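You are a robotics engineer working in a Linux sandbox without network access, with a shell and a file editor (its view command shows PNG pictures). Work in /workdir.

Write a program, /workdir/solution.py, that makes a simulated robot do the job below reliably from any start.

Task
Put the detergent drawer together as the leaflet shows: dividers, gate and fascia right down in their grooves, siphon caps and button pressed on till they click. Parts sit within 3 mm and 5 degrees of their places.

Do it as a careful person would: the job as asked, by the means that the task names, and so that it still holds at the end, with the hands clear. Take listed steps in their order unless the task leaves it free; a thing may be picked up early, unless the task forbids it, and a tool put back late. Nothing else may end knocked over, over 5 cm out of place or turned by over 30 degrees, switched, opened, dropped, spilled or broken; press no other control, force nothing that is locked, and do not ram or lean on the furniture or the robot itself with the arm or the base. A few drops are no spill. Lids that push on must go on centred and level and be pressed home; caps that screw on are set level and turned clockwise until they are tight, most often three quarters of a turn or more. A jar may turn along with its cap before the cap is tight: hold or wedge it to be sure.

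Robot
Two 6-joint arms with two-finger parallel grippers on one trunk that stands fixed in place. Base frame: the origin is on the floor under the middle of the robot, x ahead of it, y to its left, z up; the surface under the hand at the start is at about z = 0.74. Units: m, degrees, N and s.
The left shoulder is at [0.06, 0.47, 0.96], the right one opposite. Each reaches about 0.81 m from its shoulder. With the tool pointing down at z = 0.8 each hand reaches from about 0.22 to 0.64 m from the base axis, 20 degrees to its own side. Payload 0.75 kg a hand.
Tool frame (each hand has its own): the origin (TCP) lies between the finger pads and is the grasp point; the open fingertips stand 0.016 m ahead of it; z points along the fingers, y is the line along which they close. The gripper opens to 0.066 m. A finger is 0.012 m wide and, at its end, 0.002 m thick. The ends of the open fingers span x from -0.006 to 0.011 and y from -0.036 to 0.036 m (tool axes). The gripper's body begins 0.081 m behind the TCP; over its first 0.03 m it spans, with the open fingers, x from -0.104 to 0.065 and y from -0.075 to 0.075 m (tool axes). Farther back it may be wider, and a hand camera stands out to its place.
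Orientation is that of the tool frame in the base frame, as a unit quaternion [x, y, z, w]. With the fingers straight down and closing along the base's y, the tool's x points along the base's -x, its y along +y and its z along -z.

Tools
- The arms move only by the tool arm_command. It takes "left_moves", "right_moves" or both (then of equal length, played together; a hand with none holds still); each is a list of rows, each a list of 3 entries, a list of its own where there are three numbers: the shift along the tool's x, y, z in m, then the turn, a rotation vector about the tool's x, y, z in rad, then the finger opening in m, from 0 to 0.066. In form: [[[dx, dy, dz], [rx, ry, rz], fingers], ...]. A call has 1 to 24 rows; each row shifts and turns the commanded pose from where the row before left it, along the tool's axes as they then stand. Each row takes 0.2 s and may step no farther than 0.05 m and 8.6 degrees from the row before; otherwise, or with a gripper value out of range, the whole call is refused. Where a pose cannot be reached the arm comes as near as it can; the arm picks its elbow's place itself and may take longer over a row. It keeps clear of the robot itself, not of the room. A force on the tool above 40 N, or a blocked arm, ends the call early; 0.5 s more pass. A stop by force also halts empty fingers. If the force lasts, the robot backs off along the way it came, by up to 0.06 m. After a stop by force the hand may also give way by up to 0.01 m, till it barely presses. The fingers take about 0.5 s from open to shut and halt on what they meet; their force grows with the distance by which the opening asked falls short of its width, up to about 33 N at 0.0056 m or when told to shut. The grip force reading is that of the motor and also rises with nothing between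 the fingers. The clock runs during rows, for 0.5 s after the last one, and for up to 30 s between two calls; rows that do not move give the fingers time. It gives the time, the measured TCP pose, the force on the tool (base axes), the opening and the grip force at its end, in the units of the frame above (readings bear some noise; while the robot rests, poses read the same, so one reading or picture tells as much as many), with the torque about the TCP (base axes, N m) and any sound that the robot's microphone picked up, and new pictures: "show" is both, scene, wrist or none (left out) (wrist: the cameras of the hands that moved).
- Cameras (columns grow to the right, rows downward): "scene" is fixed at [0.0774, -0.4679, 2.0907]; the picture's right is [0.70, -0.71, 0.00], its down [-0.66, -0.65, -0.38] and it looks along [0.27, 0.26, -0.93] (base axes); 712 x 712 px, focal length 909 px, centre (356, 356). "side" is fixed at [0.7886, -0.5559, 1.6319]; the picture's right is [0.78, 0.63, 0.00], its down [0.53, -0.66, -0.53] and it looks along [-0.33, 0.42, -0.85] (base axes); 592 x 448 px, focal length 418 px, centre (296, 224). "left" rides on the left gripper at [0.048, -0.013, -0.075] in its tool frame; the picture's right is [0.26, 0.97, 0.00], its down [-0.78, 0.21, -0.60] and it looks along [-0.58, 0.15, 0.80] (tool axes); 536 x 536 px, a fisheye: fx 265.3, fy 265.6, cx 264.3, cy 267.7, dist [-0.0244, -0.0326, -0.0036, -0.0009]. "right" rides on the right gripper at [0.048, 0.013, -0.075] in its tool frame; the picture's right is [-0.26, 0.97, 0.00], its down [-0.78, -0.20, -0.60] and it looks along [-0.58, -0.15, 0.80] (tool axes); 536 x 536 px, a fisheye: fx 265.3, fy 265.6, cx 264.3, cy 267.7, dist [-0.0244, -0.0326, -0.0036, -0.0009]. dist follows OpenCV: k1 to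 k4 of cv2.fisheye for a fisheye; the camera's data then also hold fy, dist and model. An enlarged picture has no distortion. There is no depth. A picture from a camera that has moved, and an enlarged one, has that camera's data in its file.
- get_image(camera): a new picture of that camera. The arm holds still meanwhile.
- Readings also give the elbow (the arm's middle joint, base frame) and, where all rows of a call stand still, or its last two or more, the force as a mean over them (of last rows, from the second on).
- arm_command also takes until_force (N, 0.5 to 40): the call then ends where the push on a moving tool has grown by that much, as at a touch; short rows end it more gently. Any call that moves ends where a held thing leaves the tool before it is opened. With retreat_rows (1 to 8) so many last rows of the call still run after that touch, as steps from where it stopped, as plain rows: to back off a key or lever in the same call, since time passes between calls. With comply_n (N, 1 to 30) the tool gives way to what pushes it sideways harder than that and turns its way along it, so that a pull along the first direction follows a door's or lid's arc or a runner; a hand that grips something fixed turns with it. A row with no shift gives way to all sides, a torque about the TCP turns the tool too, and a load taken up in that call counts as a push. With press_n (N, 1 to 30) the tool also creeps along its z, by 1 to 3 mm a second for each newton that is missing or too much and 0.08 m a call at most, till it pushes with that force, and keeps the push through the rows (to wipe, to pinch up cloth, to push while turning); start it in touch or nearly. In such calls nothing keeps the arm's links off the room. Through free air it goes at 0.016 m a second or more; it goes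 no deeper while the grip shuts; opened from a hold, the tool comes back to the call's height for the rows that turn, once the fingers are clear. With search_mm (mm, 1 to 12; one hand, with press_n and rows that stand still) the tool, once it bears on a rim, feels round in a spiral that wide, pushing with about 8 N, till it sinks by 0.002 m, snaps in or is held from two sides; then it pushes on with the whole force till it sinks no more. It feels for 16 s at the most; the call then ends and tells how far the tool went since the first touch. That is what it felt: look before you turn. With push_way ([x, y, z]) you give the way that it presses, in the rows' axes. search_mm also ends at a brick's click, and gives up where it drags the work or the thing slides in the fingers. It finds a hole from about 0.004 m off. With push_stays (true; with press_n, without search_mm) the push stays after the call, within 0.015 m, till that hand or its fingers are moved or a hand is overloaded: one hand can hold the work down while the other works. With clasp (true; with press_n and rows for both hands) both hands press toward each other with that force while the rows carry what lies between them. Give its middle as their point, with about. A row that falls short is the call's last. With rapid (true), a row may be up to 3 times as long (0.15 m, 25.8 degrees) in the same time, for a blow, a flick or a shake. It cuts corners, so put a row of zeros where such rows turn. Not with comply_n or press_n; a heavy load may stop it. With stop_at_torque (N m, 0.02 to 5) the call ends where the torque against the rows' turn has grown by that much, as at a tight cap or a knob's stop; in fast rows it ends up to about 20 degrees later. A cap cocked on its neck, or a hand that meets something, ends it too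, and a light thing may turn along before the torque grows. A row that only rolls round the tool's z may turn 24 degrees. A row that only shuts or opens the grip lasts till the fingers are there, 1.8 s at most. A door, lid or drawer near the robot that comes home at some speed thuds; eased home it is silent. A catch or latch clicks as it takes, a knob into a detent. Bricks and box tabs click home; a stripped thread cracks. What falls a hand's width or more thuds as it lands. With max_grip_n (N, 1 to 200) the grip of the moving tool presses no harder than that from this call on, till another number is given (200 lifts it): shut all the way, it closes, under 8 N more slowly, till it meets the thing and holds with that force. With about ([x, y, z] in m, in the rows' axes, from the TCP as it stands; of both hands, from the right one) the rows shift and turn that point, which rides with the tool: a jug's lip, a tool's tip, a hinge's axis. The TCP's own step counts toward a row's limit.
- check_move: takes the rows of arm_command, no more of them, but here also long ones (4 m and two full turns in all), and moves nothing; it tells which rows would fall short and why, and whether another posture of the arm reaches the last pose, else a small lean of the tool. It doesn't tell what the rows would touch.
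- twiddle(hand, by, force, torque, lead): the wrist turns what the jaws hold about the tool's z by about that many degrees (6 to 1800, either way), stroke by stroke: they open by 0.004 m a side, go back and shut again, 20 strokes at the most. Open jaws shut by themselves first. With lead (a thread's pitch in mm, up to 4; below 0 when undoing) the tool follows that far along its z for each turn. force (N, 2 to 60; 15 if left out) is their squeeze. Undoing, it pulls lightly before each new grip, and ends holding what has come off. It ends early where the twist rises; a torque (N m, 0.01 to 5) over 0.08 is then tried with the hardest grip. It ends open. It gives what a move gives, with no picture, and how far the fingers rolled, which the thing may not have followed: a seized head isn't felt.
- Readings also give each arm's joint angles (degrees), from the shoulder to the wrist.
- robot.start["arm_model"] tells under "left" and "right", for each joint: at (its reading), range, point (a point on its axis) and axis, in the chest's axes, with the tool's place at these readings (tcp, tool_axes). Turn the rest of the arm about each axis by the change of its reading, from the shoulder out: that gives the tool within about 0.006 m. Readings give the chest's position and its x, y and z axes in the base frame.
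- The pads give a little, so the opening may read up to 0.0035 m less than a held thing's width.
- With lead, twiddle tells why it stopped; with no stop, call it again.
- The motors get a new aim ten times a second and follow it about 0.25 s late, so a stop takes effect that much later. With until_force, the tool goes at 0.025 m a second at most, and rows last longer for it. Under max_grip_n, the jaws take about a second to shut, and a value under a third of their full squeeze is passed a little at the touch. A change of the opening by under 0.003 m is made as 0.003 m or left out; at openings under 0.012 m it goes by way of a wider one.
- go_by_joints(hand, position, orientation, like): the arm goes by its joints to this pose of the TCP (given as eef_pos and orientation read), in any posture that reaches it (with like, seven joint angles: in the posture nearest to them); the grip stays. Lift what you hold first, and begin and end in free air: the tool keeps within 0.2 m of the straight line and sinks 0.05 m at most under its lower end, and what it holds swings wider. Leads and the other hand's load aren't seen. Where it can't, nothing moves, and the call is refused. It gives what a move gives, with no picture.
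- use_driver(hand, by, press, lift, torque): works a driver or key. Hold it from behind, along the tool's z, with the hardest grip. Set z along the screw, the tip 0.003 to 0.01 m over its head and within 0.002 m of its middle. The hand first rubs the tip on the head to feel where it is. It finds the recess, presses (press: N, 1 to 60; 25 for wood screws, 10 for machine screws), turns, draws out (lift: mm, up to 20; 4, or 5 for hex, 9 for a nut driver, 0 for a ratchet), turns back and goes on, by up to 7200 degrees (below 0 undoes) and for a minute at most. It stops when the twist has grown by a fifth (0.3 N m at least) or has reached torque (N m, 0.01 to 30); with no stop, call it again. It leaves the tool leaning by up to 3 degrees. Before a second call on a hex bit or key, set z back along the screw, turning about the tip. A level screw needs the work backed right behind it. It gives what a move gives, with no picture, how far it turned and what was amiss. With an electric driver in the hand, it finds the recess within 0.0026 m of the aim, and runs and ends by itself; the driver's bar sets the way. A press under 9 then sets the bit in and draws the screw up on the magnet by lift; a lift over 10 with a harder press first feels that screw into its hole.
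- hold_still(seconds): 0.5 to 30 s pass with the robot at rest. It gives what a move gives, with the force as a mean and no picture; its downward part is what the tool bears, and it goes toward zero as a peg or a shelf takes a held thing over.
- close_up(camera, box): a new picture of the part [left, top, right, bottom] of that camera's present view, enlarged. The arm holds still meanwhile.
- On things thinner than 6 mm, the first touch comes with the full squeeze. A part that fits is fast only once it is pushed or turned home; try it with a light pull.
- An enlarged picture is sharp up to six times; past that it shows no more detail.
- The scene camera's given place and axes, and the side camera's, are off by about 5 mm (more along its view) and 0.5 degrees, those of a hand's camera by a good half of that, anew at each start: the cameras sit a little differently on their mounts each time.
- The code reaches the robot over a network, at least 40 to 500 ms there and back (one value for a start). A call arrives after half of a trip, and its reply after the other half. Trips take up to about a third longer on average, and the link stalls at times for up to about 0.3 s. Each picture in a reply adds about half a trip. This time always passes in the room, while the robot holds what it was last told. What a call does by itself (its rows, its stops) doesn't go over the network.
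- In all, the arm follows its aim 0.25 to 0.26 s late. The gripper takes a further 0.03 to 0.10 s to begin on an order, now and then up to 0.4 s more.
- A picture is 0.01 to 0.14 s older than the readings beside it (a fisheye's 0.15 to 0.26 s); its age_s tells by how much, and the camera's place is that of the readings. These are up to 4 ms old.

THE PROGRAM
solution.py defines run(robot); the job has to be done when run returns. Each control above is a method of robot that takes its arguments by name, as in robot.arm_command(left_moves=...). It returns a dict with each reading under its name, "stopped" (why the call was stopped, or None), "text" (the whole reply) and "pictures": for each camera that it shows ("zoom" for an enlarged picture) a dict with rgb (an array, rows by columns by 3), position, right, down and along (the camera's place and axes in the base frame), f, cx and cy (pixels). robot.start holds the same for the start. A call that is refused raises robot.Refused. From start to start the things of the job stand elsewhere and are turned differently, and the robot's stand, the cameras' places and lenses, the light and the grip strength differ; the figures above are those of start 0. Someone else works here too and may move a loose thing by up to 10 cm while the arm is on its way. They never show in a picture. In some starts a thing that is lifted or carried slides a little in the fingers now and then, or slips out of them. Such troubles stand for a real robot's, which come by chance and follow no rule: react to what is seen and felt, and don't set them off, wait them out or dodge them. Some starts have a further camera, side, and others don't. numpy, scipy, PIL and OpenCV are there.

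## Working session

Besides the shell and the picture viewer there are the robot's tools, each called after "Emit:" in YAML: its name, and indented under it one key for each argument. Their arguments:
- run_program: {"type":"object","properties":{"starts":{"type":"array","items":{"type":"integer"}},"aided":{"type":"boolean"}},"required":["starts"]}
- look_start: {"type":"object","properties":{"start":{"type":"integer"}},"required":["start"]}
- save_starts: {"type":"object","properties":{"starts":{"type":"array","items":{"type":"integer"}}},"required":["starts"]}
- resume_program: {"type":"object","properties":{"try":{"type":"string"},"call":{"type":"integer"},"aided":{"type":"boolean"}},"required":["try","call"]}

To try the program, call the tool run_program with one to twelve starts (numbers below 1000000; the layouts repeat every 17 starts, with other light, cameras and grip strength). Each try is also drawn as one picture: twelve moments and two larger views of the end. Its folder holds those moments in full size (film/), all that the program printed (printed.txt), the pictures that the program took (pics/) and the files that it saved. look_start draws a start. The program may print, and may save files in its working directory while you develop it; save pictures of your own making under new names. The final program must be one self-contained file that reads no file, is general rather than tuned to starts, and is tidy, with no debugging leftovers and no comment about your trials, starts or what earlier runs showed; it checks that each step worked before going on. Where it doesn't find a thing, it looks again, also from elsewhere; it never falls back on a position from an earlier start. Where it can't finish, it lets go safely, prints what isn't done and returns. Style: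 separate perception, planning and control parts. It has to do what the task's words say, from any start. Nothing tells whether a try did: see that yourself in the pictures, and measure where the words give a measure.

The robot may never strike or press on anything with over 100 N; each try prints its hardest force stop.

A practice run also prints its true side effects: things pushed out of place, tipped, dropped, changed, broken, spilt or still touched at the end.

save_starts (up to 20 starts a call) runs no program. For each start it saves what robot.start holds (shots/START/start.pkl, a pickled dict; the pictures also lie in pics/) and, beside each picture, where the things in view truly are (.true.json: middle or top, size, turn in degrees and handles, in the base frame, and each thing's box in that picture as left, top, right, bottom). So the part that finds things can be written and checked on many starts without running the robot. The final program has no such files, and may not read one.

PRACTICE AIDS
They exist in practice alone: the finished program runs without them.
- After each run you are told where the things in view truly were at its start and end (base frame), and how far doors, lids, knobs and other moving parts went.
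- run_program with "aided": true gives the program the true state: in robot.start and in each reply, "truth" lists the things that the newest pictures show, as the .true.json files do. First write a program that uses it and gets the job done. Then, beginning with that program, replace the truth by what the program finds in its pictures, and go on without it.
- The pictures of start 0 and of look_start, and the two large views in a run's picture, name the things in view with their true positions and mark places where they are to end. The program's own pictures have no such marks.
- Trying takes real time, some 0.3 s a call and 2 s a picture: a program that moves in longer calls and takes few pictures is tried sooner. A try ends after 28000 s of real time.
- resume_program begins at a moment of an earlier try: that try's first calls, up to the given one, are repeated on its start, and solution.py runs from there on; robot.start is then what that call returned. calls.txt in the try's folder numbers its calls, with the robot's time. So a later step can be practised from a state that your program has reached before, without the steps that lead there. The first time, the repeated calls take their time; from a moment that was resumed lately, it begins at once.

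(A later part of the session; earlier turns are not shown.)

```bash
cd /workdir; cat src/25_shapes.py src/55_stations.py
```

```text
# ======================================================================================
# The things of the job (millimetres, origin under the middle of each)
# ======================================================================================

TABLE = 0.74
BOARD = 9 * MM


def solids(tone, *pieces):
    return [Solid(corners, tone) for corners in pieces]


def groove(place, foot, top):
    """Two ribs with a flared mouth; place maps (across, out from the wall, z) to the thing."""
    levels = [(foot, 1.75), (top - 3, 1.75), (top, 3.1)]
    return [[place(side * across, out, z) for z, inner in levels for across in (inner, 4.3) for out in (0, 4)]
            for side in (-1, 1)]


def drawer_shape():
    pieces = [box((-115, 115), (-58, 58), (0, 4))]
    for s in (-1, 1):
        pieces += [box((-115, 115), (55 * s, 58 * s), (4, 48)), box((112 * s, 115 * s), (-55, 55), (4, 48)),
                   box((-115, -112), (58 * s, 63 * s), (0, 44)) + box((-114.2, -112.8), (58 * s, 61 * s), (48,)),
                   box((99 + 4.25 * s, 99 + 8 * s), (-38, -18), (4, 44)),
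                   box((94.75, 103.25), (-28 + 6.3 * s, -28 + 10 * s), (4, 44))]
        pieces += groove(lambda across, out, z: (s * (112 - out), across, z), 4, 48)
    for x, s in GROOVES:
        pieces += groove(lambda across, out, z: (x + across, s * (55 - out), z), 4, 48)
    for x in POSTS:
        pieces += [lathe([(4, 6), (4, 32.8), (2.8, 34)], x, 28), lathe([(7, 4), (7, 6)], x, 28)]
    return solids("white", *pieces)


def long_divider_shape():
    pieces = [box((-111.5, 111.5), (-1.5, 1.5), (0, 44))]
    for x, s in GROOVES:
        pieces += groove(lambda across, out, z: (x + across, s * (1.5 + out), z), 0, 44)
    return solids("white", *pieces)


def fascia_shape():
    """The slab with its finger recess lies at x < 0, the channels for the drawer at x > 0."""
    arc = np.linspace(0, np.pi / 2, 5)

    def rounded(ends, xs):
        return [(x, s * (69 + 6 * np.cos(a)), 35 + t * (29 + 6 * np.sin(a)))
                for x in xs for s in ends for t in (-1, 1) for a in arc]

    front = (-12, -4)
    pieces = [rounded((-1, 1), (-4, 0)), box(front, (-42, 42), (0, 14)), box(front, (-42, 42), (36, 70)),
              box((0, 2.8), (-50, 50), (48, 51))]
    for s in (-1, 1):
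        pieces += [rounded((s,), front) + box(front, (42 * s,), (0, 70)),
                   box((0, 7), (63.3 * s, 67 * s), (0, 47)), box((3.5, 7), (58.4 * s, 63.3 * s), (0, 47))]
    return solids("white", *pieces)


def cover_shape():
    skirts = [box((12 * s, 64 * s), (23.5 * t, 25 * t), (0, 6)) for s in (-1, 1) for t in (-1, 1)]
    return (solids("blue", box((-75, 75), (-29, 29), (6, 8.3)), box((-20, 20), (-2.8, 2.8), (8.3, 21)), *skirts)
            + solids("hole", *(lathe([(12, 8), (12, 8.35)], x) for x in (-55, 55))))


def button_shape():
    head = [(s * (6.1 + r * np.cos(a)), t * (9.1 + r * np.sin(a)), z) for s in (-1, 1) for t in (-1, 1)
            for a in (0, np.pi / 4, np.pi / 2) for r, z in ((0.6, 12), (1.9, 13.3), (1.9, 24.7), (0.6, 26))]
    return solids("orange", head, box((-4, 4), (-6, 6), (2, 12)) + box((-2.8, 2.8), (-4.8, 4.8), (0,)))


def divider_board_shape():
    rails = [box((x + 1.9 * s, x + 7.9 * s), (y - 20, y + 20), (9, 20)) for x, y in RAILS for s in (-1, 1)]
    rails += [box(xs, (-30, 30), (9, 20)) for xs in ((-60, -51), (-82, -73))]
    return solids("wood", box((-110, 110), (-120, 120), (0, 9))) + solids("peg", *rails)


def siphon_board_shape():
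    holders = [box((x - 20, x + 20), (85 + 1.9 * s, 85 + 7.9 * s), (9, 20)) for x in (-75, 75) for s in (-1, 1)]
    holders += [lathe([(3.8, 9), (3.8, 19)], x, -70, 12) for x in (-70, 0)] + [box((55, 85), (-85, -55), (9, 22))]
    return solids("wood", box((-125, 125), (-120, 120), (0, 9))) + solids("peg", *holders)


GROOVES = ((-36, 1), (38, 1), (-10, -1))
POSTS = (1, 75)
RAILS = ((5, 50), (70, 50), (38, -60))


class Kind:
    """A shape, the ways it can rest, and the turns about z that leave it the same."""

    def __init__(self, shape, rests=(), turns=1, stands=True):
        self.solids, self.tone, self.turns = shape, shape[0].tone, turns
        self.corners = np.concatenate([solid.corners for solid in shape])
        self.corners = self.corners[ConvexHull(self.corners).vertices]
        self.centre = (self.corners.min(0) + self.corners.max(0)) / 2
        self.radius = norm(self.corners - self.centre, axis=1).max()
        self.top = self.corners[self.corners[:, 2] > self.corners[:, 2].max() - 1e-4].mean(0)
        mixtures = np.random.default_rng(0).dirichlet(np.full(len(self.corners), 1.5 / len(self.corners)), 500)
        self.skin = np.vstack([self.corners, mixtures @ self.corners])
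        self.rests = [np.eye(3)] + [rot(axis, 90) for axis in rests]
        self.steady = self.rests[0 if stands else 1:]
        self.twins = np.array([pose(rotation=rot(Z, 360 * k / turns)) for k in range(turns)])

    def resting(self, R, x, y, floor):
        """The pose, turned by R, with the middle over (x, y) and the lowest corner on the floor."""
        middle = R @ self.centre
        return pose((x - middle[0], y - middle[1], floor - (self.corners @ R[2]).min()), R)


KINDS = {
    "leaflet": Kind(solids("white", box((-210, 210), (-96, -95), (0,)) + box((-210, 210), (52, 53), (265,)))),
    "drawer": Kind(drawer_shape()),
    "divider board": Kind(divider_board_shape()),
    "siphon board": Kind(siphon_board_shape()),
    "cover": Kind(cover_shape(), (), 2),
    "gate": Kind(solids("blue", box((-26.5, 26.5), (-1.5, 1.5), (0, 40)), box((-11, 11), (-1.5, 1.5), (40, 54))),
                 (X,), 2, stands=False),
    "cap": Kind(solids("green", lathe([(8, 0), (8, 38.5), (6.5, 40)]))
                + solids("hole", lathe([(4.5, -0.05), (4.5, 0.5)])), (Y,), 24),
    "button": Kind(button_shape(), (Y, X), 2, stands=False),
    "fascia": Kind(fascia_shape(), (Y, -Y)),
    "long divider": Kind(long_divider_shape(), (X, -X)),
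    "short divider": Kind(solids("grey", box((-26.5, 26.5), (-1.5, 1.5), (0, 44))), (X,), 2, stands=False),
}
FURNITURE = ("drawer", "siphon board", "divider board", "leaflet")


class Step:
    """One step of the leaflet: a part, its seat in the drawer, and its way there (drawer's axes).

    entry is how high over its seat the part meets its guide, release how high it may be let go.
    A plate has hardly any play along its length, so it comes tilted: its low corner enters with
    room to spare, and a slanting descent takes that corner home before the other one enters.
    """

    def __init__(self, name, seat, yaw, entry, release, depth, clicks=False,
                 low=(0, 0), tilt=0.0, aside=(0, 0), slant=(0, 0), play=(0.7, 0.7)):
        self.name, self.seat, self.clicks = name, flat_pose(*np.array(seat) * MM, yaw), clicks
        self.entry, self.release, self.depth = entry * MM, release * MM, depth * MM
        self.play = np.array(play) * MM
        self.low, self.aside, self.tilt = np.r_[low, 0] * MM, np.r_[aside, 0] * MM, tilt
        self.way = unit(np.r_[slant, -1.0])
        self.rests_at = 0.002 * clicks
        self.thing, self.goal, self.failures, self.clicked, self.done = None, None, 0, False, False

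    def at_mouth(self, goal):
        """The part's pose as its low corner reaches the guide."""
        T = turned(goal, rot(unit(np.cross(Z, self.low)), self.tilt), goal[:3, 3] + self.low)
        return shifted(T, self.aside + self.entry * Z)

    def feet(self, goal):
        """The lower corners that have to enter, in the part's own frame."""
        return np.array([self.low, -self.low]) @ goal[:3, :3]


def leaflet_steps():
    def across(name, x, side):
        return Step(name, (x, 28.25 * side, 4), 90, entry=44, release=30, depth=7.5,
                    low=(0, -26.5 * side), tilt=5, aside=(0, 2.5 * side), slant=(0, -0.8 * side), play=(0.6, 1.1))

    return [Step("long divider", (0, 0, 4), 0, entry=44, release=30, depth=9.5,
                 low=(111.5, 0), tilt=1.6, aside=(-2.3, 0), slant=(0.65, 0), play=(1.2, 0.75)),
            across("short divider", -36, 1), across("short divider", 38, 1), across("gate", -10, -1),
            Step("cap", (1, 28, 6), 0, entry=28, release=19, depth=6, clicks=True),
            Step("cap", (75, 28, 6), 0, entry=28, release=19, depth=6, clicks=True),
            Step("cover", (38, 28.25, 42), 0, entry=6, release=2, depth=4, low=(60, 0), play=(1.0, 1.1)),
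            Step("button", (99, -28, 32), 0, entry=12, release=5, depth=5, clicks=True),
            Step("fascia", (-115.25, 0, 0), 0, entry=48, release=30, depth=10,
                 low=(0, 63), tilt=3, aside=(-0.45, 1.3), slant=(0.2, -0.45), play=(0.35, 0.8))]
MODEL_PLACE = flat_pose(0.4, 0, TABLE, 0)
POOR = -7.5


def flat_poses(xs, ys, yaws):
    """A grid of poses on the table."""
    poses = np.tile(np.array([flat_pose(0, 0, TABLE, yaw) for yaw in yaws]), (len(xs), len(ys), 1, 1, 1))
    poses[..., 0, 3], poses[..., 1, 3] = xs[:, None, None], ys[:, None]
    return poses


def footprint(corners):
    """Points, a centimetre apart, over the rectangle that these corners cover."""
    low, high = corners.min(0), corners.max(0)
    xs, ys = (np.linspace(a, b, int((b - a) / 0.01) + 2) for a, b in zip(low[:2], high[:2]))
    return np.array(box(xs, ys, (0,)))


def placed(poses, points):
    return np.swapaxes(poses[..., :3, :3] @ points.T + poses[..., :3, 3:], -1, -2)


def as_far_as(steps, step):
    """The relief of the drawer, at a model place, with all that the leaflet puts in before this step."""
    parts = [Thing(s.name, MODEL_PLACE @ s.seat) for s in steps[:steps.index(step)]]
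    return Relief([Thing("drawer", MODEL_PLACE)] + parts)


def step_quality(step, choices, relief, arms, stations):
    """How well a step can be done with the drawer at each of these stations."""
    best = np.full(len(stations), -np.inf)
    for choice in choices:
        quality = choice.quality + choice.leaving(MODEL_PLACE @ step.seat, relief, step.release)[0]
        quality = (quality + sight_quality(choice.arm, step.name, choice.grips)).ravel()
        rows = np.argsort(-quality)[:80]
        rows = rows[quality[rows] > -np.inf]
        if len(rows):
            tools = stations[:, None] @ choice.tools(step.seat).reshape(-1, 4, 4)[rows]
            best = np.maximum(best, (quality[rows] + reach_quality(choice.arm, tools)).max(1))
    if step.clicks:
        tops = placed(stations, apply(step.seat, KINDS[step.name].top[None]))[:, 0]
        best += np.max([pressing_tools(arm, tops, (0, 180))[1].max(1) for arm in arms], 0)
    return best


class Stations:
    """Places to which the drawer can be slid, on a grid through the place where it stands."""

    CELL, TURN = 0.015, 10

    def __init__(self, world):
        drawer = world.drawer
        (x, y), yaw = drawer.pose()[:2, 3], heading(drawer.pose()[:3, 0])
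        steps = [np.arange(min(round((low - at) / self.CELL), -1), max(round((high - at) / self.CELL), 1) + 1)
                 for at, low, high in ((x, 0.29, 0.56), (y, -0.22, 0.16))]
        steps.append(np.arange(-180, 180, self.TURN) // self.TURN)
        self.here = tuple(-axis[0] for axis in steps)
        self.axes = x + steps[0] * self.CELL, y + steps[1] * self.CELL, yaw + steps[2] * self.TURN
        self.poses = flat_poses(*self.axes)
        self.world = world
        self.relief = Relief([body for body in world.obstacles() if body not in world.with_parts(drawer)])
        outline = footprint(drawer.kind.corners)
        self.outline = outline[(np.abs(outline) > np.abs(outline).max(0) - 0.002)[:, :2].any(1)]
        self.crowding = self._crowding(self.poses, self.outline)

    def _crowding(self, poses, outline):
        """From 0 with room all round, over 1 close to something, to 100 in its way or off the table."""
        points = placed(poses, outline)
        low, near, wide = (self.relief.under(points, margin).max(-1) - TABLE for margin in (2, 9, 25))
        inside = (points[..., 0] - self.world.edge[0] - self.world.edge[1] * points[..., 1]).min(-1)
        return 100.0 * ((low > 0.002) | (inside < 0.005)) + (near > 0.002) + 2 * (wide > 0.03) + (inside < 0.03)

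    def qualities(self, step, choices, relief, arms):
        """How well a step can be done at every third station."""
        chosen = (self.crowding < 100) & (np.indices(self.crowding.shape).sum(0) % 3 == sum(self.here) % 3)
        chosen[self.here] = True
        quality = np.full(chosen.shape, -np.inf)
        quality[chosen] = step_quality(step, choices, relief, arms, self.poses[chosen])
        if step.name == "fascia":
            crowding = self._crowding(self.poses[chosen], footprint(apply(step.seat, KINDS[step.name].corners)))
            quality[chosen] -= np.where(crowding < 100, crowding, np.inf)
        return quality

    def _tolls(self, choices):
        """For the best grips on the drawer: what it costs to be at each station with it."""
        ranked = sorted(((quality, choice, k) for choice in choices for k, quality in enumerate(choice.quality)),
                        key=lambda grip: -grip[0])[:60]
        near = ndimage.binary_dilation(self.crowding < 100) | (np.abs(
            np.moveaxis(np.indices(self.crowding.shape), 0, -1) - self.here).max(-1) < 3)
        tolls = np.full((len(ranked),) + near.shape, np.inf, np.float32)
        for toll, (_, choice, k) in zip(tolls, ranked):
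            toll[near] = 1 + 2 * self.crowding[near] - reach_quality(choice.arm, self.poses[near] @ choice.grips.poses[k])
        return ranked, tolls / 100

    def plan_slide(self, choices, qualities):
        """A grip on the drawer, and its way to where the first of the steps can be done and all suit best; or None."""
        if not choices:
            return None
        overall = 0.3 * self.crowding
        for rank, quality in enumerate(q for q in qualities if q.max() > -np.inf):
            overall = overall + (0.85 ** (rank - 1) if rank else 2) * np.clip(quality.max() - quality, 0.7, 5 if rank else 10)
        possible = qualities[0] > -np.inf
        ranked, tolls = self._tolls(choices)
        costs = np.full(tolls.shape, np.inf, np.float32)
        costs[(slice(None),) + self.here] = [-0.5 * quality for quality, _, _ in ranked]
        for _ in range(40):
            neighbours = ndimage.minimum_filter(costs, footprint=ndimage.generate_binary_structure(3, 1)[None], mode="nearest")
            costs = np.minimum(costs, neighbours + tolls)
        cells = np.moveaxis(np.indices(possible.shape), 0, -1)
        ideal = cells.reshape(-1, 3)[np.argmin(np.where(possible, overall, np.inf))]
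        total = costs + np.where(possible, overall, 1000 + self.crowding + np.abs(cells - ideal).sum(-1))
        grip, *cell = np.unravel_index(total.argmin(), total.shape)
        way = [tuple(cell)]
        while way[-1] != self.here:
            around = [tuple(np.clip(np.add(way[-1], move), 0, np.array(possible.shape) - 1)) for move in box(*[(-1, 0, 1)] * 3)]
            way.append(min(around, key=lambda cell: costs[grip][cell]))
        if len(way) == 1:
            return None
        marks = np.array([[axis[k] for axis, k in zip(self.axes, cell)] for cell in way[::-1]])
        marks[1:-1] = (marks[:-2] + 2 * marks[1:-1] + marks[2:]) / 4
        plan = Plan(-total.min(), ranked[grip][1], ranked[grip][2], self.poses[tuple(cell)])
        plan.way = [flat_pose(x, y, TABLE, yaw) for x, y, yaw in marks]
        return plan


def free_spots(world, relief, kind, rest):
    """Poses in which a thing rests so on a level spot, and how much room there is around each."""
    spots = flat_poses(np.arange(0.27, 0.6, 0.025), np.arange(-0.5, 0.5, 0.025), np.arange(0, 360, 22.5)).reshape(-1, 4, 4)
    T = kind.resting(rest, 0, 0, 0)
    points = placed(spots, footprint(apply(T, kind.corners)))
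    floor = ground(world.boards, spots[:, :3, 3])
    flat = (relief.under(points, 10).max(1) < floor + 0.002) & (relief.under(points, 1).min(1) > floor - 0.002)
    flat &= points[..., 0].min(1) > world.edge[0] + 0.04
    goals = spots[flat] @ T
    goals[:, 2, 3] += floor[flat] - TABLE
    quality = -sum(ramp(relief.under(points[flat], margin).max(1) - floor[flat], 0.003, 0.04) for margin in (20, 35))
    quality -= 2 * ramp(np.abs(goals[:, 1, 3]), 0.3, 0.5)
    rows = np.argsort(-quality + 0.3 * np.random.default_rng(0).random(len(quality)))[:1200]
    return goals[rows], quality[rows]


def plan_setting_down(arms, step, choices, step_relief, world):
    """A way to put a part down so that it can be taken to its seat from there; or None."""
    kind, grips = KINDS[step.name], GRIPS[step.name]
    thing = max(choices, key=lambda choice: choice.quality.max()).thing
    choices = [choice for choice in choices if choice.thing is thing]
    others = [body for body in world.obstacles() if body is not thing]
    relief = Relief(others)
    onward = leaving_quality(MODEL_PLACE @ step.seat @ grips.poses, grips.widths, step_relief, step.release)[0]
    onward = np.tile(onward.reshape(kind.turns, -1).max(0), kind.turns)
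    offers = []
    for rest in kind.steady:
        T = kind.resting(rest, 0, 0, 0)
        goals, quality = free_spots(world, relief, kind, rest)
        again = taking_quality(MODEL_PLACE @ T @ grips.poses, grips, Relief([]), Relief([Thing(step.name, MODEL_PLACE @ T)]))
        again += onward + sight_quality(arms[0], step.name, grips)
        rows = np.argsort(-again)[:60]
        quality += np.max([(again[rows] + reach_quality(arm, goals[:, None] @ grips.poses[rows])).max(1) for arm in arms], 0)
        there = np.full(len(goals), -np.inf)
        for choice in choices:
            first = (choice.quality + choice.leaving(MODEL_PLACE @ T, Relief([]), 0.002)[0]).ravel()
            rows = np.argsort(-first)[:60]
            tools = goals[:, None] @ choice.tools(np.eye(4)).reshape(-1, 4, 4)[rows]
            there = np.maximum(there, (first[rows] + reach_quality(choice.arm, tools)).max(1))
        offers += [offer for offer in zip(quality + there, goals) if offer[0] > -np.inf]
    for _, goal in sorted(offers, key=lambda offer: -offer[0])[:40]:
        plan = plan_move(choices, goal, relief, 0.002, by_sight=False)
        if plan:
            there = Thing(step.name, plan.goal)
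            if any(np.isfinite(choice.leaving(MODEL_PLACE @ step.seat, step_relief, step.release)[0][:, choice.grips.seats]).any()
                   for choice in choices_for(arms, [there], others + [there])):
                return plan
    return None


def plan_next(world, arms, steps, step, done_before):
    """What to do next for a step: "seat" its part, "slide" the drawer or "set down" the part; and the plan."""
    def want(step):
        loose = [thing for thing in world.named(step.name) if not thing.seated]
        return step, choices_for(arms, loose, world.obstacles()), as_far_as(steps, step), arms

    _, choices, step_relief, _ = wanted = want(step)
    plan = plan_move(choices, world.drawer.pose() @ step.seat, Relief(world.obstacles()), step.release)
    stations = Stations(world)
    quality = stations.qualities(*wanted)
    if not plan:
        quality[stations.here] = -np.inf
    note("next", step.name, plan and round(plan.quality, 1), quality[stations.here].round(1), "best", quality.max().round(1))  #DEV
    if quality.max() < POOR and choices and "set down" not in done_before:
        detour = plan_setting_down(arms, step, choices, step_relief, world)
        if detour and detour.quality > quality.max() + 1.5:
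            return "set down", detour
    if quality[stations.here] < quality.max() - 2.5 and not (plan and "slide" in done_before):
        qualities = [quality] + [stations.qualities(*want(later)) for later in steps[steps.index(step) + 1:]]
        slide = stations.plan_slide(choices_for(arms, [world.drawer], world.obstacles()), qualities)
        if slide:
            return "slide", slide
    if plan:
        return "seat", plan
    detour = plan_setting_down(arms, step, choices, step_relief, world) if choices else None
    if not detour:
        raise Trouble("there is no way to get the %s to its place" % step.name)
    return "set down", detour


def plan_again(world, plan, step):
    """The plan brought up to date with what was seen since; None if it has lost much of its worth."""
    relief = Relief([body for body in world.obstacles() if body is not plan.thing])
    choices = choices_for([plan.arm], [plan.thing], world.obstacles())
    if step:
        fresh = plan_move(choices, world.drawer.pose() @ step.seat, relief, step.release)
    else:
        fresh = plan_move(choices, plan.goal, relief, 0.002, by_sight=False)
    return fresh if fresh and fresh.quality > plan.quality - 3 else None


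def plan_putting_away(world, arm):
    """The best free spot on which to lay down what an arm holds."""
    kind, relief = arm.holds.kind, Relief(world.obstacles())
    choices = choices_for([arm], [arm.holds], [])
    for limit, rest in itertools.product((0.002, 0.02), kind.rests):
        for goal in free_spots(world, relief, kind, rest)[0][:200]:
            plan = plan_move(choices, goal, relief, limit, by_sight=False)
            if plan:
                return plan
    raise Trouble("there is no room to lay down the %s" % arm.holds.name)


def plan_end_views(arm, cap):
    """Tool poses, the best first, from which the hand's camera faces an end of a lying cap."""
    axis, start = cap.pose()[:3, 2], arm.tool()
    eye = arm.camera.frame.world()[:3, 3] - cap.middle()
    offers = []
    for offset in (0.08, -0.08, 0.11, -0.11, 0.14, -0.14):
        shift = (offset * unit(axis * (1, 1, 0)) - eye) * (1, 1, 0)
        sight = eye + shift - np.sign(offset) * 0.02 * axis
        facing, ahead = np.sign(offset) * unit(sight) @ axis, -unit(sight) @ arm.camera.frame.world()[:3, 2]
        if facing > 0.4 and reach_quality(arm, shifted(start, shift)[None])[0] > -np.inf:
            offers.append((min(facing, 0.55) + 0.3 * min(ahead, 0.8) - norm(shift) / 3, shifted(start, shift)))
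    return [tool for _, tool in sorted(offers, key=lambda offer: -offer[0])]


def plan_search(world, arms):
    """Arms and tool poses from which a hand's camera looks down on the boards and on the table between them."""
    spots = [board.middle() for board in world.boards]
    spots += [np.array([x, y, TABLE]) for x in (0.3, 0.5) for y in (-0.4, -0.2, 0, 0.2, 0.4)]
    turns = np.array([pose(rotation=rot(Z, yaw) @ DOWN @ rot(Y, tilt)) for yaw in range(0, 360, 30) for tilt in (0, 15)])
    for spot in spots:
        offers = []
        for arm in arms:
            tools = turns.copy()
            tools[:, :3, 3] = spot - turns[:, :3, :3] @ apply(arm.camera.nominal, (0, -0.05, 0.25))
            offers += [(quality, arm, tool) for quality, tool in zip(reach_quality(arm, tools), tools)
                       if quality > -np.inf and not arm.holds]
        if offers:
            yield max(offers, key=lambda offer: offer[0])[1:]


class Entry:
    """A held part's way into its guide; poses and shifts of the part are in the drawer's frame."""

    def __init__(self, step, plan, drawer):
        self.step, self.arm, self.thing, self.drawer = step, plan.arm, plan.thing, drawer
        self.goal = inverse(drawer.pose()) @ plan.goal
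        self.mouth, self.feet = step.at_mouth(self.goal), step.feet(self.goal)

    def hedge(self, plays):
        """Moves the aim along the camera's line of sight, where pictures tell least, by so many times the play."""
        eye = (inverse(self.drawer.pose()) @ self.arm.camera.frame.world())[:3, 3]
        mouth = self.step.at_mouth(self.goal)
        self.mouth = shifted(mouth, np.r_[unit(eye[:2] - mouth[:2, 3]) * self.step.play * plays, 0])

    def way(self):
        return self.drawer.pose()[:3, :3] @ self.step.way

    def tool_for(self, T):
        return self.drawer.pose() @ T @ inverse(self.thing.frame.T)

    def tool_before(self, distance):
        return self.tool_for(shifted(self.mouth, -distance * self.step.way))

    def feet_from(self, T):
        return apply(inverse(self.drawer.pose()) @ self.thing.pose(), self.feet) - apply(T, self.feet)

    def off_line(self):
        """How far the feet, going on as they are, would miss their marks, in shares of the play."""
        misses, way = self.feet_from(self.mouth), self.step.way
        return np.abs((misses - misses[:, 2:] / way[2] * way)[:, :2] / self.step.play).max()

    def depth(self):
        return self.step.entry - self.feet_from(self.goal)[:, 2].max()

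    def in_guide(self):
        return np.abs(self.feet_from(self.goal)[:, :2]).max() < (0.007 if self.step.clicks else 0.0035)

    def region(self):
        guide = apply(self.drawer.pose() @ self.goal, self.thing.kind.corners)
        return np.vstack([self.thing.corners(), guide, cube(guide.mean(0), 0.04)])

    def detail(self):
        """What to enlarge besides, for a small part."""
        if self.step.clicks:
            return np.vstack([self.thing.corners(), cube(apply(self.drawer.pose() @ self.mouth, np.zeros(3)), 0.006)])
```

```bash
cd /workdir; cat src/47_world.py src/50_planning.py
```

```text
# ======================================================================================
# Perception: keeping track of everything
# ======================================================================================

FIRM_GRIP = (1.0, 0.5, 0.8, 1.2, 2, 1.2)


class Trouble(Exception):
    """A step did not go as planned."""


def cube(middle, half):
    return middle + np.array(box(*[(-half, half)] * 3))


class World:
    """The things on the table, as the fixed cameras and the hands' cameras show them."""

    REGION = np.array(box((0.2, 0.72), (-0.62, 0.48), (TABLE + BOARD,)))

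    def __init__(self, robot):
        self.camera = FixedCamera(robot, "scene")
        self.things, self.fixtures, self.edge = [], [], None

    def named(self, name):
        return [thing for thing in self.things if thing.name == name]

    @property
    def drawer(self):
        return self.named("drawer")[0]

    @property
    def boards(self):
        return [thing for thing in self.things if thing.kind.tone == "wood"]

    def obstacles(self):
        return [thing for thing in self.things if not thing.held] + self.fixtures

    def survey(self, parts, zoom=3):
        """Finds the furniture and these loose parts from above, with the arms out of the way."""
        view = self.camera.view(self.REGION, zoom)
        chart = Chart(view)
        found = self._find_drawer(view, chart)
        find_all(FURNITURE[1:3], view, chart, found)
        if self.edge is None:
            for thing in found:
                thing.loosen(15, 0.02, 0.02, 3)
            fit([view], found, [view.frame] + [thing.frame for thing in found], reach=0.003)
            chart = Chart(view)
            chart.strike_out(found[0])
            self.edge = chart.edge
        cloth = chart.cloth()
        if cloth:
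            chart.strike_out(cloth)
        found += [thing for thing in self.things if thing.held]
        self._find_loose(view, chart, found, list(FURNITURE[3:]) + parts)
        if not self.fixtures:
            self.fixtures = [self._side_wall()] + [cloth] * bool(cloth)
        note("survey", [(t.name, round(t.score, 2)) for t in found])  #DEV

    def _find_drawer(self, view, chart):
        """The drawer, and what is in it."""
        if not self.named("drawer"):
            found = []
            find_all(["drawer"], view, chart, found)
            if not found:
                raise Trouble("the drawer is not to be seen")
            return found
        drawer, parts = self.drawer, self.with_parts(self.drawer)[1:]
        white = chart.maps["white"]
        chart.maps["white"] = np.maximum(white, chart.maps["blue"] * any(part.name == "cover" for part in parts))
        guesses = [shifted(T, Z * (TABLE - T[2, 3])) for T in chart.guesses(drawer.kind, [], 3)]
        guesses += [T @ pose(rotation=rot(Z, 180)) for T in guesses]
        chart.maps["white"] = white
        drawer.score = best_fit([view], drawer, [drawer.pose()] + guesses, [], 0.012, parts)
        if drawer.score < 0.25:
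            raise Trouble("the drawer is not to be seen")
        chart.strike_out(drawer, tones=("white", "grey"))
        for part in parts:
            chart.strike_out(part, 3)
        return [drawer] + parts

    def search_from(self, arm, parts):
        """Looks for those of these parts that are missing with a hand's camera."""
        region = apply(arm.camera.frame.world(), box((-0.3, 0.3), (-0.3, 0.3), (0.3,)))
        view = self.look(arm, region)
        chart = Chart(view)
        for thing in self.things:
            if thing.kind.tone != "wood":
                chart.strike_out(thing)
        self._find_loose(view, chart, self.things, parts)

    def _find_loose(self, view, chart, known, names):
        """Makes the known things, and those of these names that the view shows beside them, all there is."""
        missing = [name for name in KINDS for _ in range(names.count(name) - [t.name for t in known].count(name))]
        find_all(missing, view, chart, known)
        self.things = known
        for thing in known:
            if thing.frame.parent is None:
                thing.square_up()
                if thing.name == "cap" and thing.lies():
                    thing.loosen(1, 1, 0.5, 1)
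                    tell_ends(view, thing, fit([view], [thing], [thing.frame], known, 0.001))

    def _side_wall(self):
        """The table ends at a wall on the right: the hands stay near the things on that side."""
        y = min(thing.corners()[:, 1].min() for thing in self.things) / MM - 140
        return Body(solids("other", box((-100, 1000), (y - 200, y), (0, 2000))), Frame(np.eye(4)))

    def look(self, arm, points, detail=None, sought=None, checked=None, doubted=False):
        """Fits the tool and the things in view to the hand's pictures of some points, and of a detail.

        A thing that is sought may have been moved, and if doubted may lie another way round;
        one that is checked may stand off its seat.
        """
        views = [arm.camera.view(region, arm.width) for region in (points, detail) if region is not None]
        view = views[0]
        tool, doubt = arm.frame, arm.calibration.uncertainty()
        tool.expected, tool.information = tool.T.copy(), np.linalg.inv(doubt)
        seen = [thing for thing in self.things if thing.name != "leaflet"
                and view.contains(view.project(apply(thing.pose(), thing.kind.skin)), -20).sum() > 4]
        standing = [thing for thing in seen if not thing.held]
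        movable = [thing for thing in seen if not thing.seated or thing is checked]
        for thing in self.things:
            thing.score = 0.0
        if not standing:
            return view
        distance = min(norm(thing.middle() - view.frame.world()[:3, 3]) for thing in standing)
        shift, turn = np.sqrt(np.diag(doubt).reshape(2, 3).max(1))
        reach = 3 * np.hypot(shift, turn * distance)
        if reach > 0.006:
            search(view, standing, [tool], seen, reach, np.degrees(2.5 * turn))
        if sought in standing:
            sought.loosen(15, 0.05, 0.1, 8) if sought.name in FURNITURE else sought.loosen(15, 3, 1, 8)
            search(view, [t for t in self.with_parts(sought) if t in seen], [sought.frame], seen, 0.02, 12)
            if doubted and sought.name not in FURNITURE:
                sought.square_up()
                best_fit([view], sought, [sought.pose()] + rivals(sought, self.boards), seen, 0.003)
        if self.drawer in standing:
            self._try_lengthwise(view, seen)
        if checked in seen:
            self._try_heights(view, checked, seen)
        if sought and arm.holds in seen:
            self._find_in_hand(views[-1], arm.holds, seen)
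        for thing in movable:
            self._loosen(thing, tool, thing is sought or thing is checked)
        outcome = fit(views, seen, [tool] + [thing.frame for thing in movable], (), 0.003, 0.0008)
        for thing in seen:
            thing.score = outcome.score(thing)
        if max(thing.score for thing in standing) > 0.3:
            arm.calibration.learn(tool.T, outcome.covariance[:6, :6])
        show(views, outcome, arm, seen)  #DEV
        for thing in seen:
            if thing.name == "cap" and thing.lies():
                tell_ends(views[-1], thing, outcome)
        return view

    def with_parts(self, thing):
        return [other for other in self.things if thing.frame in other.frame.chain()]

    def _try_lengthwise(self, view, others):
        """The drawer's long edges fit wherever it stands along its length: tries it at several places."""
        drawer = self.drawer
        bodies = [thing for thing in self.with_parts(drawer) if thing in others]
        T, tried = drawer.frame.T, []
        for shift in sorted(np.arange(-15, 16, 3), key=abs):
            drawer.frame.T = T @ pose(shift * MM * X)
            drawer.loosen(2, 0.05, 0.1, 0.5)
            outcome = fit([view], bodies, [drawer.frame], others, 0.002, 0.002)
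            merit = sum(map(outcome.merit, bodies))
            tried.append((merit - 0.1 * abs(shift), drawer.frame.T) if shift else (merit + 2, T))
        drawer.frame.T = max(tried, key=lambda rival: rival[0])[1]
        if gap(T, drawer.frame.T)[0] > 0.001: note("lengthwise", difference(T, drawer.frame.T)[0] / MM, np.array([m for m, _ in tried]))  #DEV

    def _try_heights(self, view, thing, others):
        """A part may have stuck on its way down."""
        T, tried = thing.frame.T, []
        for height in (0, 5, 10, 16, 22, 30):
            thing.frame.T = shifted(T, height * MM * Z)
            self._loosen(thing, None, True)
            outcome = fit([view], [thing], [thing.frame], others, 0.002, 0.002)
            tried.append((outcome.merit(thing) - 3 - 0.1 * height, thing.frame.T) if height else (outcome.merit(thing), T))
        thing.frame.T = max(tried, key=lambda rival: rival[0])[1]
        if thing.frame.T is not T: note("heights", np.array([m for m, _ in tried]))  #DEV

    @staticmethod
    def _find_in_hand(view, thing, others):
        """A held thing may have slid or turned between the pads."""
        T, pads = thing.frame.T, thing.frame.parent.T @ pose(PADS)
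        thing.loosen_about(pads, FIRM_GRIP)
        outcome = fit([view], [thing], [thing.frame], others, 0.002, 0.001)
        best = (outcome.merit(thing) + 2 + 0.05 * outcome.amount(thing), T)
        thing.frame.T = T
        thing.loosen_about(pads, (3, 0.5, 2, 1.5, 6, 1.5))
        for angle, across, along in itertools.product((0, -4, 4, -9, 9), (0, -4, 4), (0, 4)):
            thing.frame.T = turned(shifted(T, np.array([across, 0, along]) * MM), rot(Y, angle), PADS)
            merit = fit([view], [thing], [thing.frame], others, 0.002, 0.001).merit(thing)
            best = max(best, (merit, thing.frame.T), key=lambda rival: rival[0])
        thing.frame.T = best[1]
        note("  in hand", difference(T @ inverse(T) @ pose(PADS), best[1] @ inverse(T) @ pose(PADS)) / MM_DEG)  #DEV

    @staticmethod
    def _loosen(thing, tool, unsure):
        if thing.held:
            thing.loosen_about(tool.T @ pose(PADS), FIRM_GRIP)
        elif thing.kind.tone == "wood":
            thing.loosen(0.5, 0.05, 0.1, 0.2)
        elif thing.name == "drawer":
            thing.loosen(5 if unsure else 2, 0.05, 0.1, 3 if unsure else 1)
        elif thing.seated:
            thing.loosen(*((2, 1, 4, 2) if thing.name == "cover" else (0.35, 1, 5, 0.7)))
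        else:
            thing.loosen(5 if unsure else 1.5, 2, 0.7, 4 if unsure else 2)
# ======================================================================================
# Planning
# ======================================================================================

class Relief:
    """How high things stand over each spot of the table."""

    LOW, SHAPE = np.array([-0.1, -0.9]), (1100, 1700)

    def __init__(self, bodies):
        self.height = np.full(self.SHAPE, TABLE, np.float32)
        for body in bodies:
            for solid in body.solids:
                self._add(solid, body.frame.world())
        self._grown = {}

    def _add(self, solid, T):
        corners = (apply(T, solid.corners)[:, :2] - self.LOW) / MM
        low = np.clip(np.floor(corners.min(0)), 0, self.SHAPE).astype(int)
        high = np.clip(np.ceil(corners.max(0)) + 1, 0, self.SHAPE).astype(int)
        spots = np.moveaxis(np.mgrid[low[0]:high[0], low[1]:high[1]], 0, -1) * MM + self.LOW
        normals = solid.normals @ T[:3, :3].T
        room = solid.offsets + normals @ T[:3, 3] - spots @ normals[:, :2].T
        slope = np.where(np.abs(normals[:, 2]) < 1e-6, 1e-6, normals[:, 2])
        top, bottom = (room / slope)[..., slope > 0].min(-1), (room / slope)[..., slope < 0].max(-1)
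        patch = self.height[low[0]:high[0], low[1]:high[1]]
        patch[:] = np.where(top >= bottom, np.maximum(patch, top), patch)

    def under(self, points, margin):
        """The greatest height within so many millimetres of each point."""
        if margin not in self._grown:
            disc = cv2.getStructuringElement(cv2.MORPH_ELLIPSE, (2 * margin + 1,) * 2)
            self._grown[margin] = cv2.dilate(self.height, disc)
        cells = np.clip(np.rint((points[..., :2] - self.LOW) / MM).astype(int), 0, np.array(self.SHAPE) - 1)
        return self._grown[margin][cells[..., 0], cells[..., 1]]

    def overlap(self, poses, points, margin):
        """For each pose, how far these points of it must rise to be clear."""
        placed = points @ np.swapaxes(poses[:, :3, :3], 1, 2) + poses[:, None, :3, 3]
        return (self.under(placed, margin) - placed[..., 2]).max(1)

    def rise(self, tools, openings, margin):
        """For each tool pose, how far the gripper must rise to be clear, by a margin in millimetres."""
        gaps = np.broadcast_to(openings, len(tools))[:, None, None] / 2 * FINGER_SIDES[:, None] * Y
        return np.maximum(self.overlap(tools, FINGER_POINTS + gaps, margin),
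                          self.overlap(tools, HAND_POINTS, 6 + margin) + (2 + margin) * MM)


MARGINS = (1, 2, 4)
LEAST_SLACK = 4.5
ROOM_TO_LEAVE = 0.010


def lean(tools):
    return np.degrees(np.arccos(np.clip(-tools[..., 2, 2], -1, 1)))


def trunk_clearance(arm, readings):
    """How far the hand stays from the bar in front of the trunk and from its arm's own foot."""
    x, y, z = np.moveaxis(readings[:, :3, :3] @ HAND_CORNERS.T + readings[:, :3, 3:], 1, 0)
    radius = np.hypot(x - arm.kinematics.shoulder[0], y - arm.kinematics.shoulder[1])
    return np.minimum(np.maximum(x - 0.18, z - 0.845), np.maximum(radius - 0.11, z - 0.95)).min(1)


def reach_quality(arm, tools):
    """From 0 for poses that the arm takes with ease, down to -inf for those out of its reach."""
    readings = tools.reshape(-1, 4, 4) @ inverse(nudged(np.eye(4), arm.calibration.error(arm.q)))
    quality = np.full(len(readings), -np.inf)
    slack = arm.kinematics.slack(arm.kinematics.solve(readings))
    rows = np.flatnonzero(slack > LEAST_SLACK)
    readings = readings[rows]
    clearance = trunk_clearance(arm, readings)
    readings[:, 2, 3] += 0.05
    slack = np.minimum(slack[rows], arm.kinematics.slack(arm.kinematics.solve(readings)))
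    strain = 3 * ((1 - ramp(slack, 8, 22)) ** 2 + 1 - ramp(slack, LEAST_SLACK, 8) + (1 - ramp(clearance, 0, 0.03)) ** 2)
    quality[rows] = np.where((slack > LEAST_SLACK) & (clearance > 0), -strain, -np.inf)
    return quality.reshape(tools.shape[:-2]) - (lean(tools) / 50) ** 2


def level_enough(tools):
    return (lean(tools) < 62) & (np.abs(tools[..., 2, 1]) < 0.35)


def taking_quality(tools, grips, around, with_it):
    """How freely the gripper gets to these grips; around is the relief without the thing."""
    quality = np.full(len(tools), -np.inf)
    rows = np.flatnonzero(level_enough(tools))
    for margin in MARGINS:
        if len(rows):
            wide = grips.widths[rows] + grips.rooms[rows]
            rise = np.maximum(with_it.rise(tools[rows], wide, margin), around.rise(tools[rows], grips.widths[rows], margin))
            rows = rows[rise < 0.0007]
            quality[rows] = -2.0 / margin
    return quality - grips.penalties - 4 * np.abs(tools[:, 2, 1])


def leaving_quality(tools, widths, around, limit):
    """How freely the gripper can let go at these poses or at most limit above them, and how far above."""
    quality, height = np.full(len(tools), -np.inf), np.zeros(len(tools))
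    rows = np.flatnonzero(level_enough(tools))
    for margin in MARGINS:
        if len(rows):
            rise = np.max([around.rise(tools[rows], widths[rows] + room, margin) for room in (0, ROOM_TO_LEAVE)], 0)
            rows, rise = rows[rise < limit], np.maximum(rise[rise < limit], 0)
            value = -2.0 / margin - 1.5 * rise / limit
            better = value > quality[rows]
            quality[rows[better]], height[rows[better]] = value[better], rise[better]
    return quality, height


def sight_quality(arm, name, grips):
    """How well the hand's camera sees the foot of a thing held so."""
    kind = KINDS[name]
    foot = kind.corners[kind.corners[:, 2] < kind.corners[:, 2].min() + 0.007]
    points = (foot - grips.poses[:, None, :3, 3]) @ grips.poses[:, :3, :3]
    eye, axis = arm.camera.nominal[:3, 3], arm.camera.nominal[:3, 2]
    rays = unit(points - eye)
    ahead = np.cross(rays, FINGERTIP + 0.005 * X - eye)[..., 1] < 0
    angle = np.where(ahead, np.degrees(np.arccos(rays @ axis)), 90).min(1)
    return np.where(grips.seats, -4 * ramp(angle, 35, 60), -np.inf)


class Choice:
    """The grips with which an arm can take a thing, or the one with which it holds it."""

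    def __init__(self, arm, thing, grips, quality):
        self.arm, self.thing, self.grips, self.quality = arm, thing, grips, quality

    def tools(self, goal):
        """The tool's poses for each of the thing's turns at the goal (rows) and each grip."""
        return (goal @ self.thing.kind.twins)[:, None] @ self.grips.poses

    def leaving(self, goal, relief, limit):
        tools = self.tools(goal)
        widths = np.tile(self.grips.widths, len(tools))
        return [a.reshape(tools.shape[:2]) for a in leaving_quality(tools.reshape(-1, 4, 4), widths, relief, limit)]


def choices_for(arms, things, bodies):
    """All ways to come by one of these things; one that is in a hand already leaves no other."""
    for arm in arms:
        if arm.holds in things:
            grip = gather([(inverse(arm.holds.frame.T), arm.width + 0.001, 0.0, 0.0, arm.holds.may_seat)])
            return [Choice(arm, arm.holds, grip, np.zeros(1))]
    found, with_it = [], Relief(bodies)
    for thing in things:
        grips = GRIPS[thing.name]
        tools = thing.pose() @ grips.poses
        free = taking_quality(tools, grips, Relief([body for body in bodies if body is not thing]), with_it)
        for arm in arms:
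            quality = (free + reach_quality(arm, tools)).reshape(thing.kind.turns, -1)
            usable = np.flatnonzero(quality.max(0) > -np.inf)
            rows = quality.argmax(0)[usable] * quality.shape[1] + usable
            if len(rows) and (not arm.holds or arm.holds.name == thing.name):
                found.append(Choice(arm, thing, grips[rows], quality.ravel()[rows]))
    return found


class Plan:
    """Which arm takes a thing with which grip, and where the thing is to go."""

    def __init__(self, quality, choice, index, goal):
        self.quality, self.arm, self.thing, self.goal = quality, choice.arm, choice.thing, goal
        self.grip, self.width, self.room, _, self.seats = choice.grips[index].columns


def plan_move(choices, goal, relief, limit, by_sight=True):
    """The best way to bring one of the things to a pose, or to let it go at most limit above; or None."""
    best = None
    for choice in choices:
        quality = choice.quality + choice.leaving(goal, relief, limit)[0] + reach_quality(choice.arm, choice.tools(goal))
        if by_sight:
            quality += sight_quality(choice.arm, choice.thing.name, choice.grips)
        twin, index = np.unravel_index(quality.argmax(), quality.shape)
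        if quality.max() > (best.quality if best else -np.inf):
            best = Plan(quality.max(), choice, index, goal @ choice.thing.kind.twins[twin])
    return best


def pressing_tools(arm, tops, yaws):
    """Poses that put the shut fingertips on these points, leaning away from the shoulder, and their quality."""
    outward = unit((tops - arm.kinematics.shoulder) * (1, 1, 0))
    tilts = np.radians([0, 6, 12, 18, 25, 35])
    leans = Rotation.from_rotvec((np.cross(outward, Z)[:, None] * tilts[:, None]).reshape(-1, 3)).as_matrix()
    turns = (leans[:, None] @ np.array([rot(Z, yaw) @ DOWN for yaw in yaws])).reshape(len(tops), -1, 3, 3)
    tools = np.tile(np.eye(4), turns.shape[:2] + (1, 1))
    tools[..., :3, :3], tools[..., :3, 3] = turns, tops[:, None] - turns @ FINGERTIP
    return tools, reach_quality(arm, tools) - (lean(tools) / 12) ** 2


def plan_press(arms, top, relief, across=None):
    """The arm and the tool's pose that best press on a point; on an edge the fingertips lie across it."""
    best = (-np.inf, None, None)
    for arm in arms:
        tools, quality = (a[0] for a in pressing_tools(arm, top[None] + 0.003 * Z, ALL_ROUND))
        quality -= 300 * np.maximum(relief.rise(tools, 0, 3), 0) + np.abs(tools[:, 2, 1])
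        quality -= 0.1 * np.abs(arm.kinematics.solve(tools) - arm.q).sum(1)
        if across is not None:
            quality += 2 * np.abs(tools[:, :3, 0] @ across)
        if quality.max() > best[0]:
            best = quality.max(), arm, tools[quality.argmax()]
    return best[1:]


def plan_way(arm, goal, relief):
    """Joint postures that take the tool, and what it holds, up, across and down to a pose."""
    def postures(a, b):
        count = int(np.abs((b - a) / np.radians([6, 5, 6, 7, 7, 7.5])).max()) + 1
        return [a + (b - a) * (k + 1) / count for k in range(count)]

    def upright(a, b):
        count = int(abs(b[2, 3] - a[2, 3]) / 0.02) + 1
        return [arm.calibration.joints_for(between(a, b, (k + 1) / count)) for k in range(count)]

    start = arm.tool()
    lowest = min(start[2, 3], goal[2, 3])
    for height in np.arange(lowest, max(TABLE + 0.3, lowest + 0.01), 0.02):
        first, last = (shifted(T, Z * max(height - T[2, 3], 0)) for T in (start, goal))
        across = postures(arm.calibration.joints_for(first), arm.calibration.joints_for(last))
        tools = np.array([first] + [arm.calibration.true_pose(q) for q in across])
        tools = np.array([between(a, b, share) for a, b in zip(tools, tools[1:]) for share in (0, 0.5)] + [last])
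        rise = relief.rise(tools, arm.opening, 14)
        if arm.holds:
            rise = np.maximum(rise, relief.overlap(tools @ arm.holds.frame.T, arm.holds.kind.skin, 14))
        if rise.max() < -0.025:
            break
    return (upright(start, first) if height > start[2, 3] else []) + across + (
        upright(last, goal) if height > goal[2, 3] else [])
```

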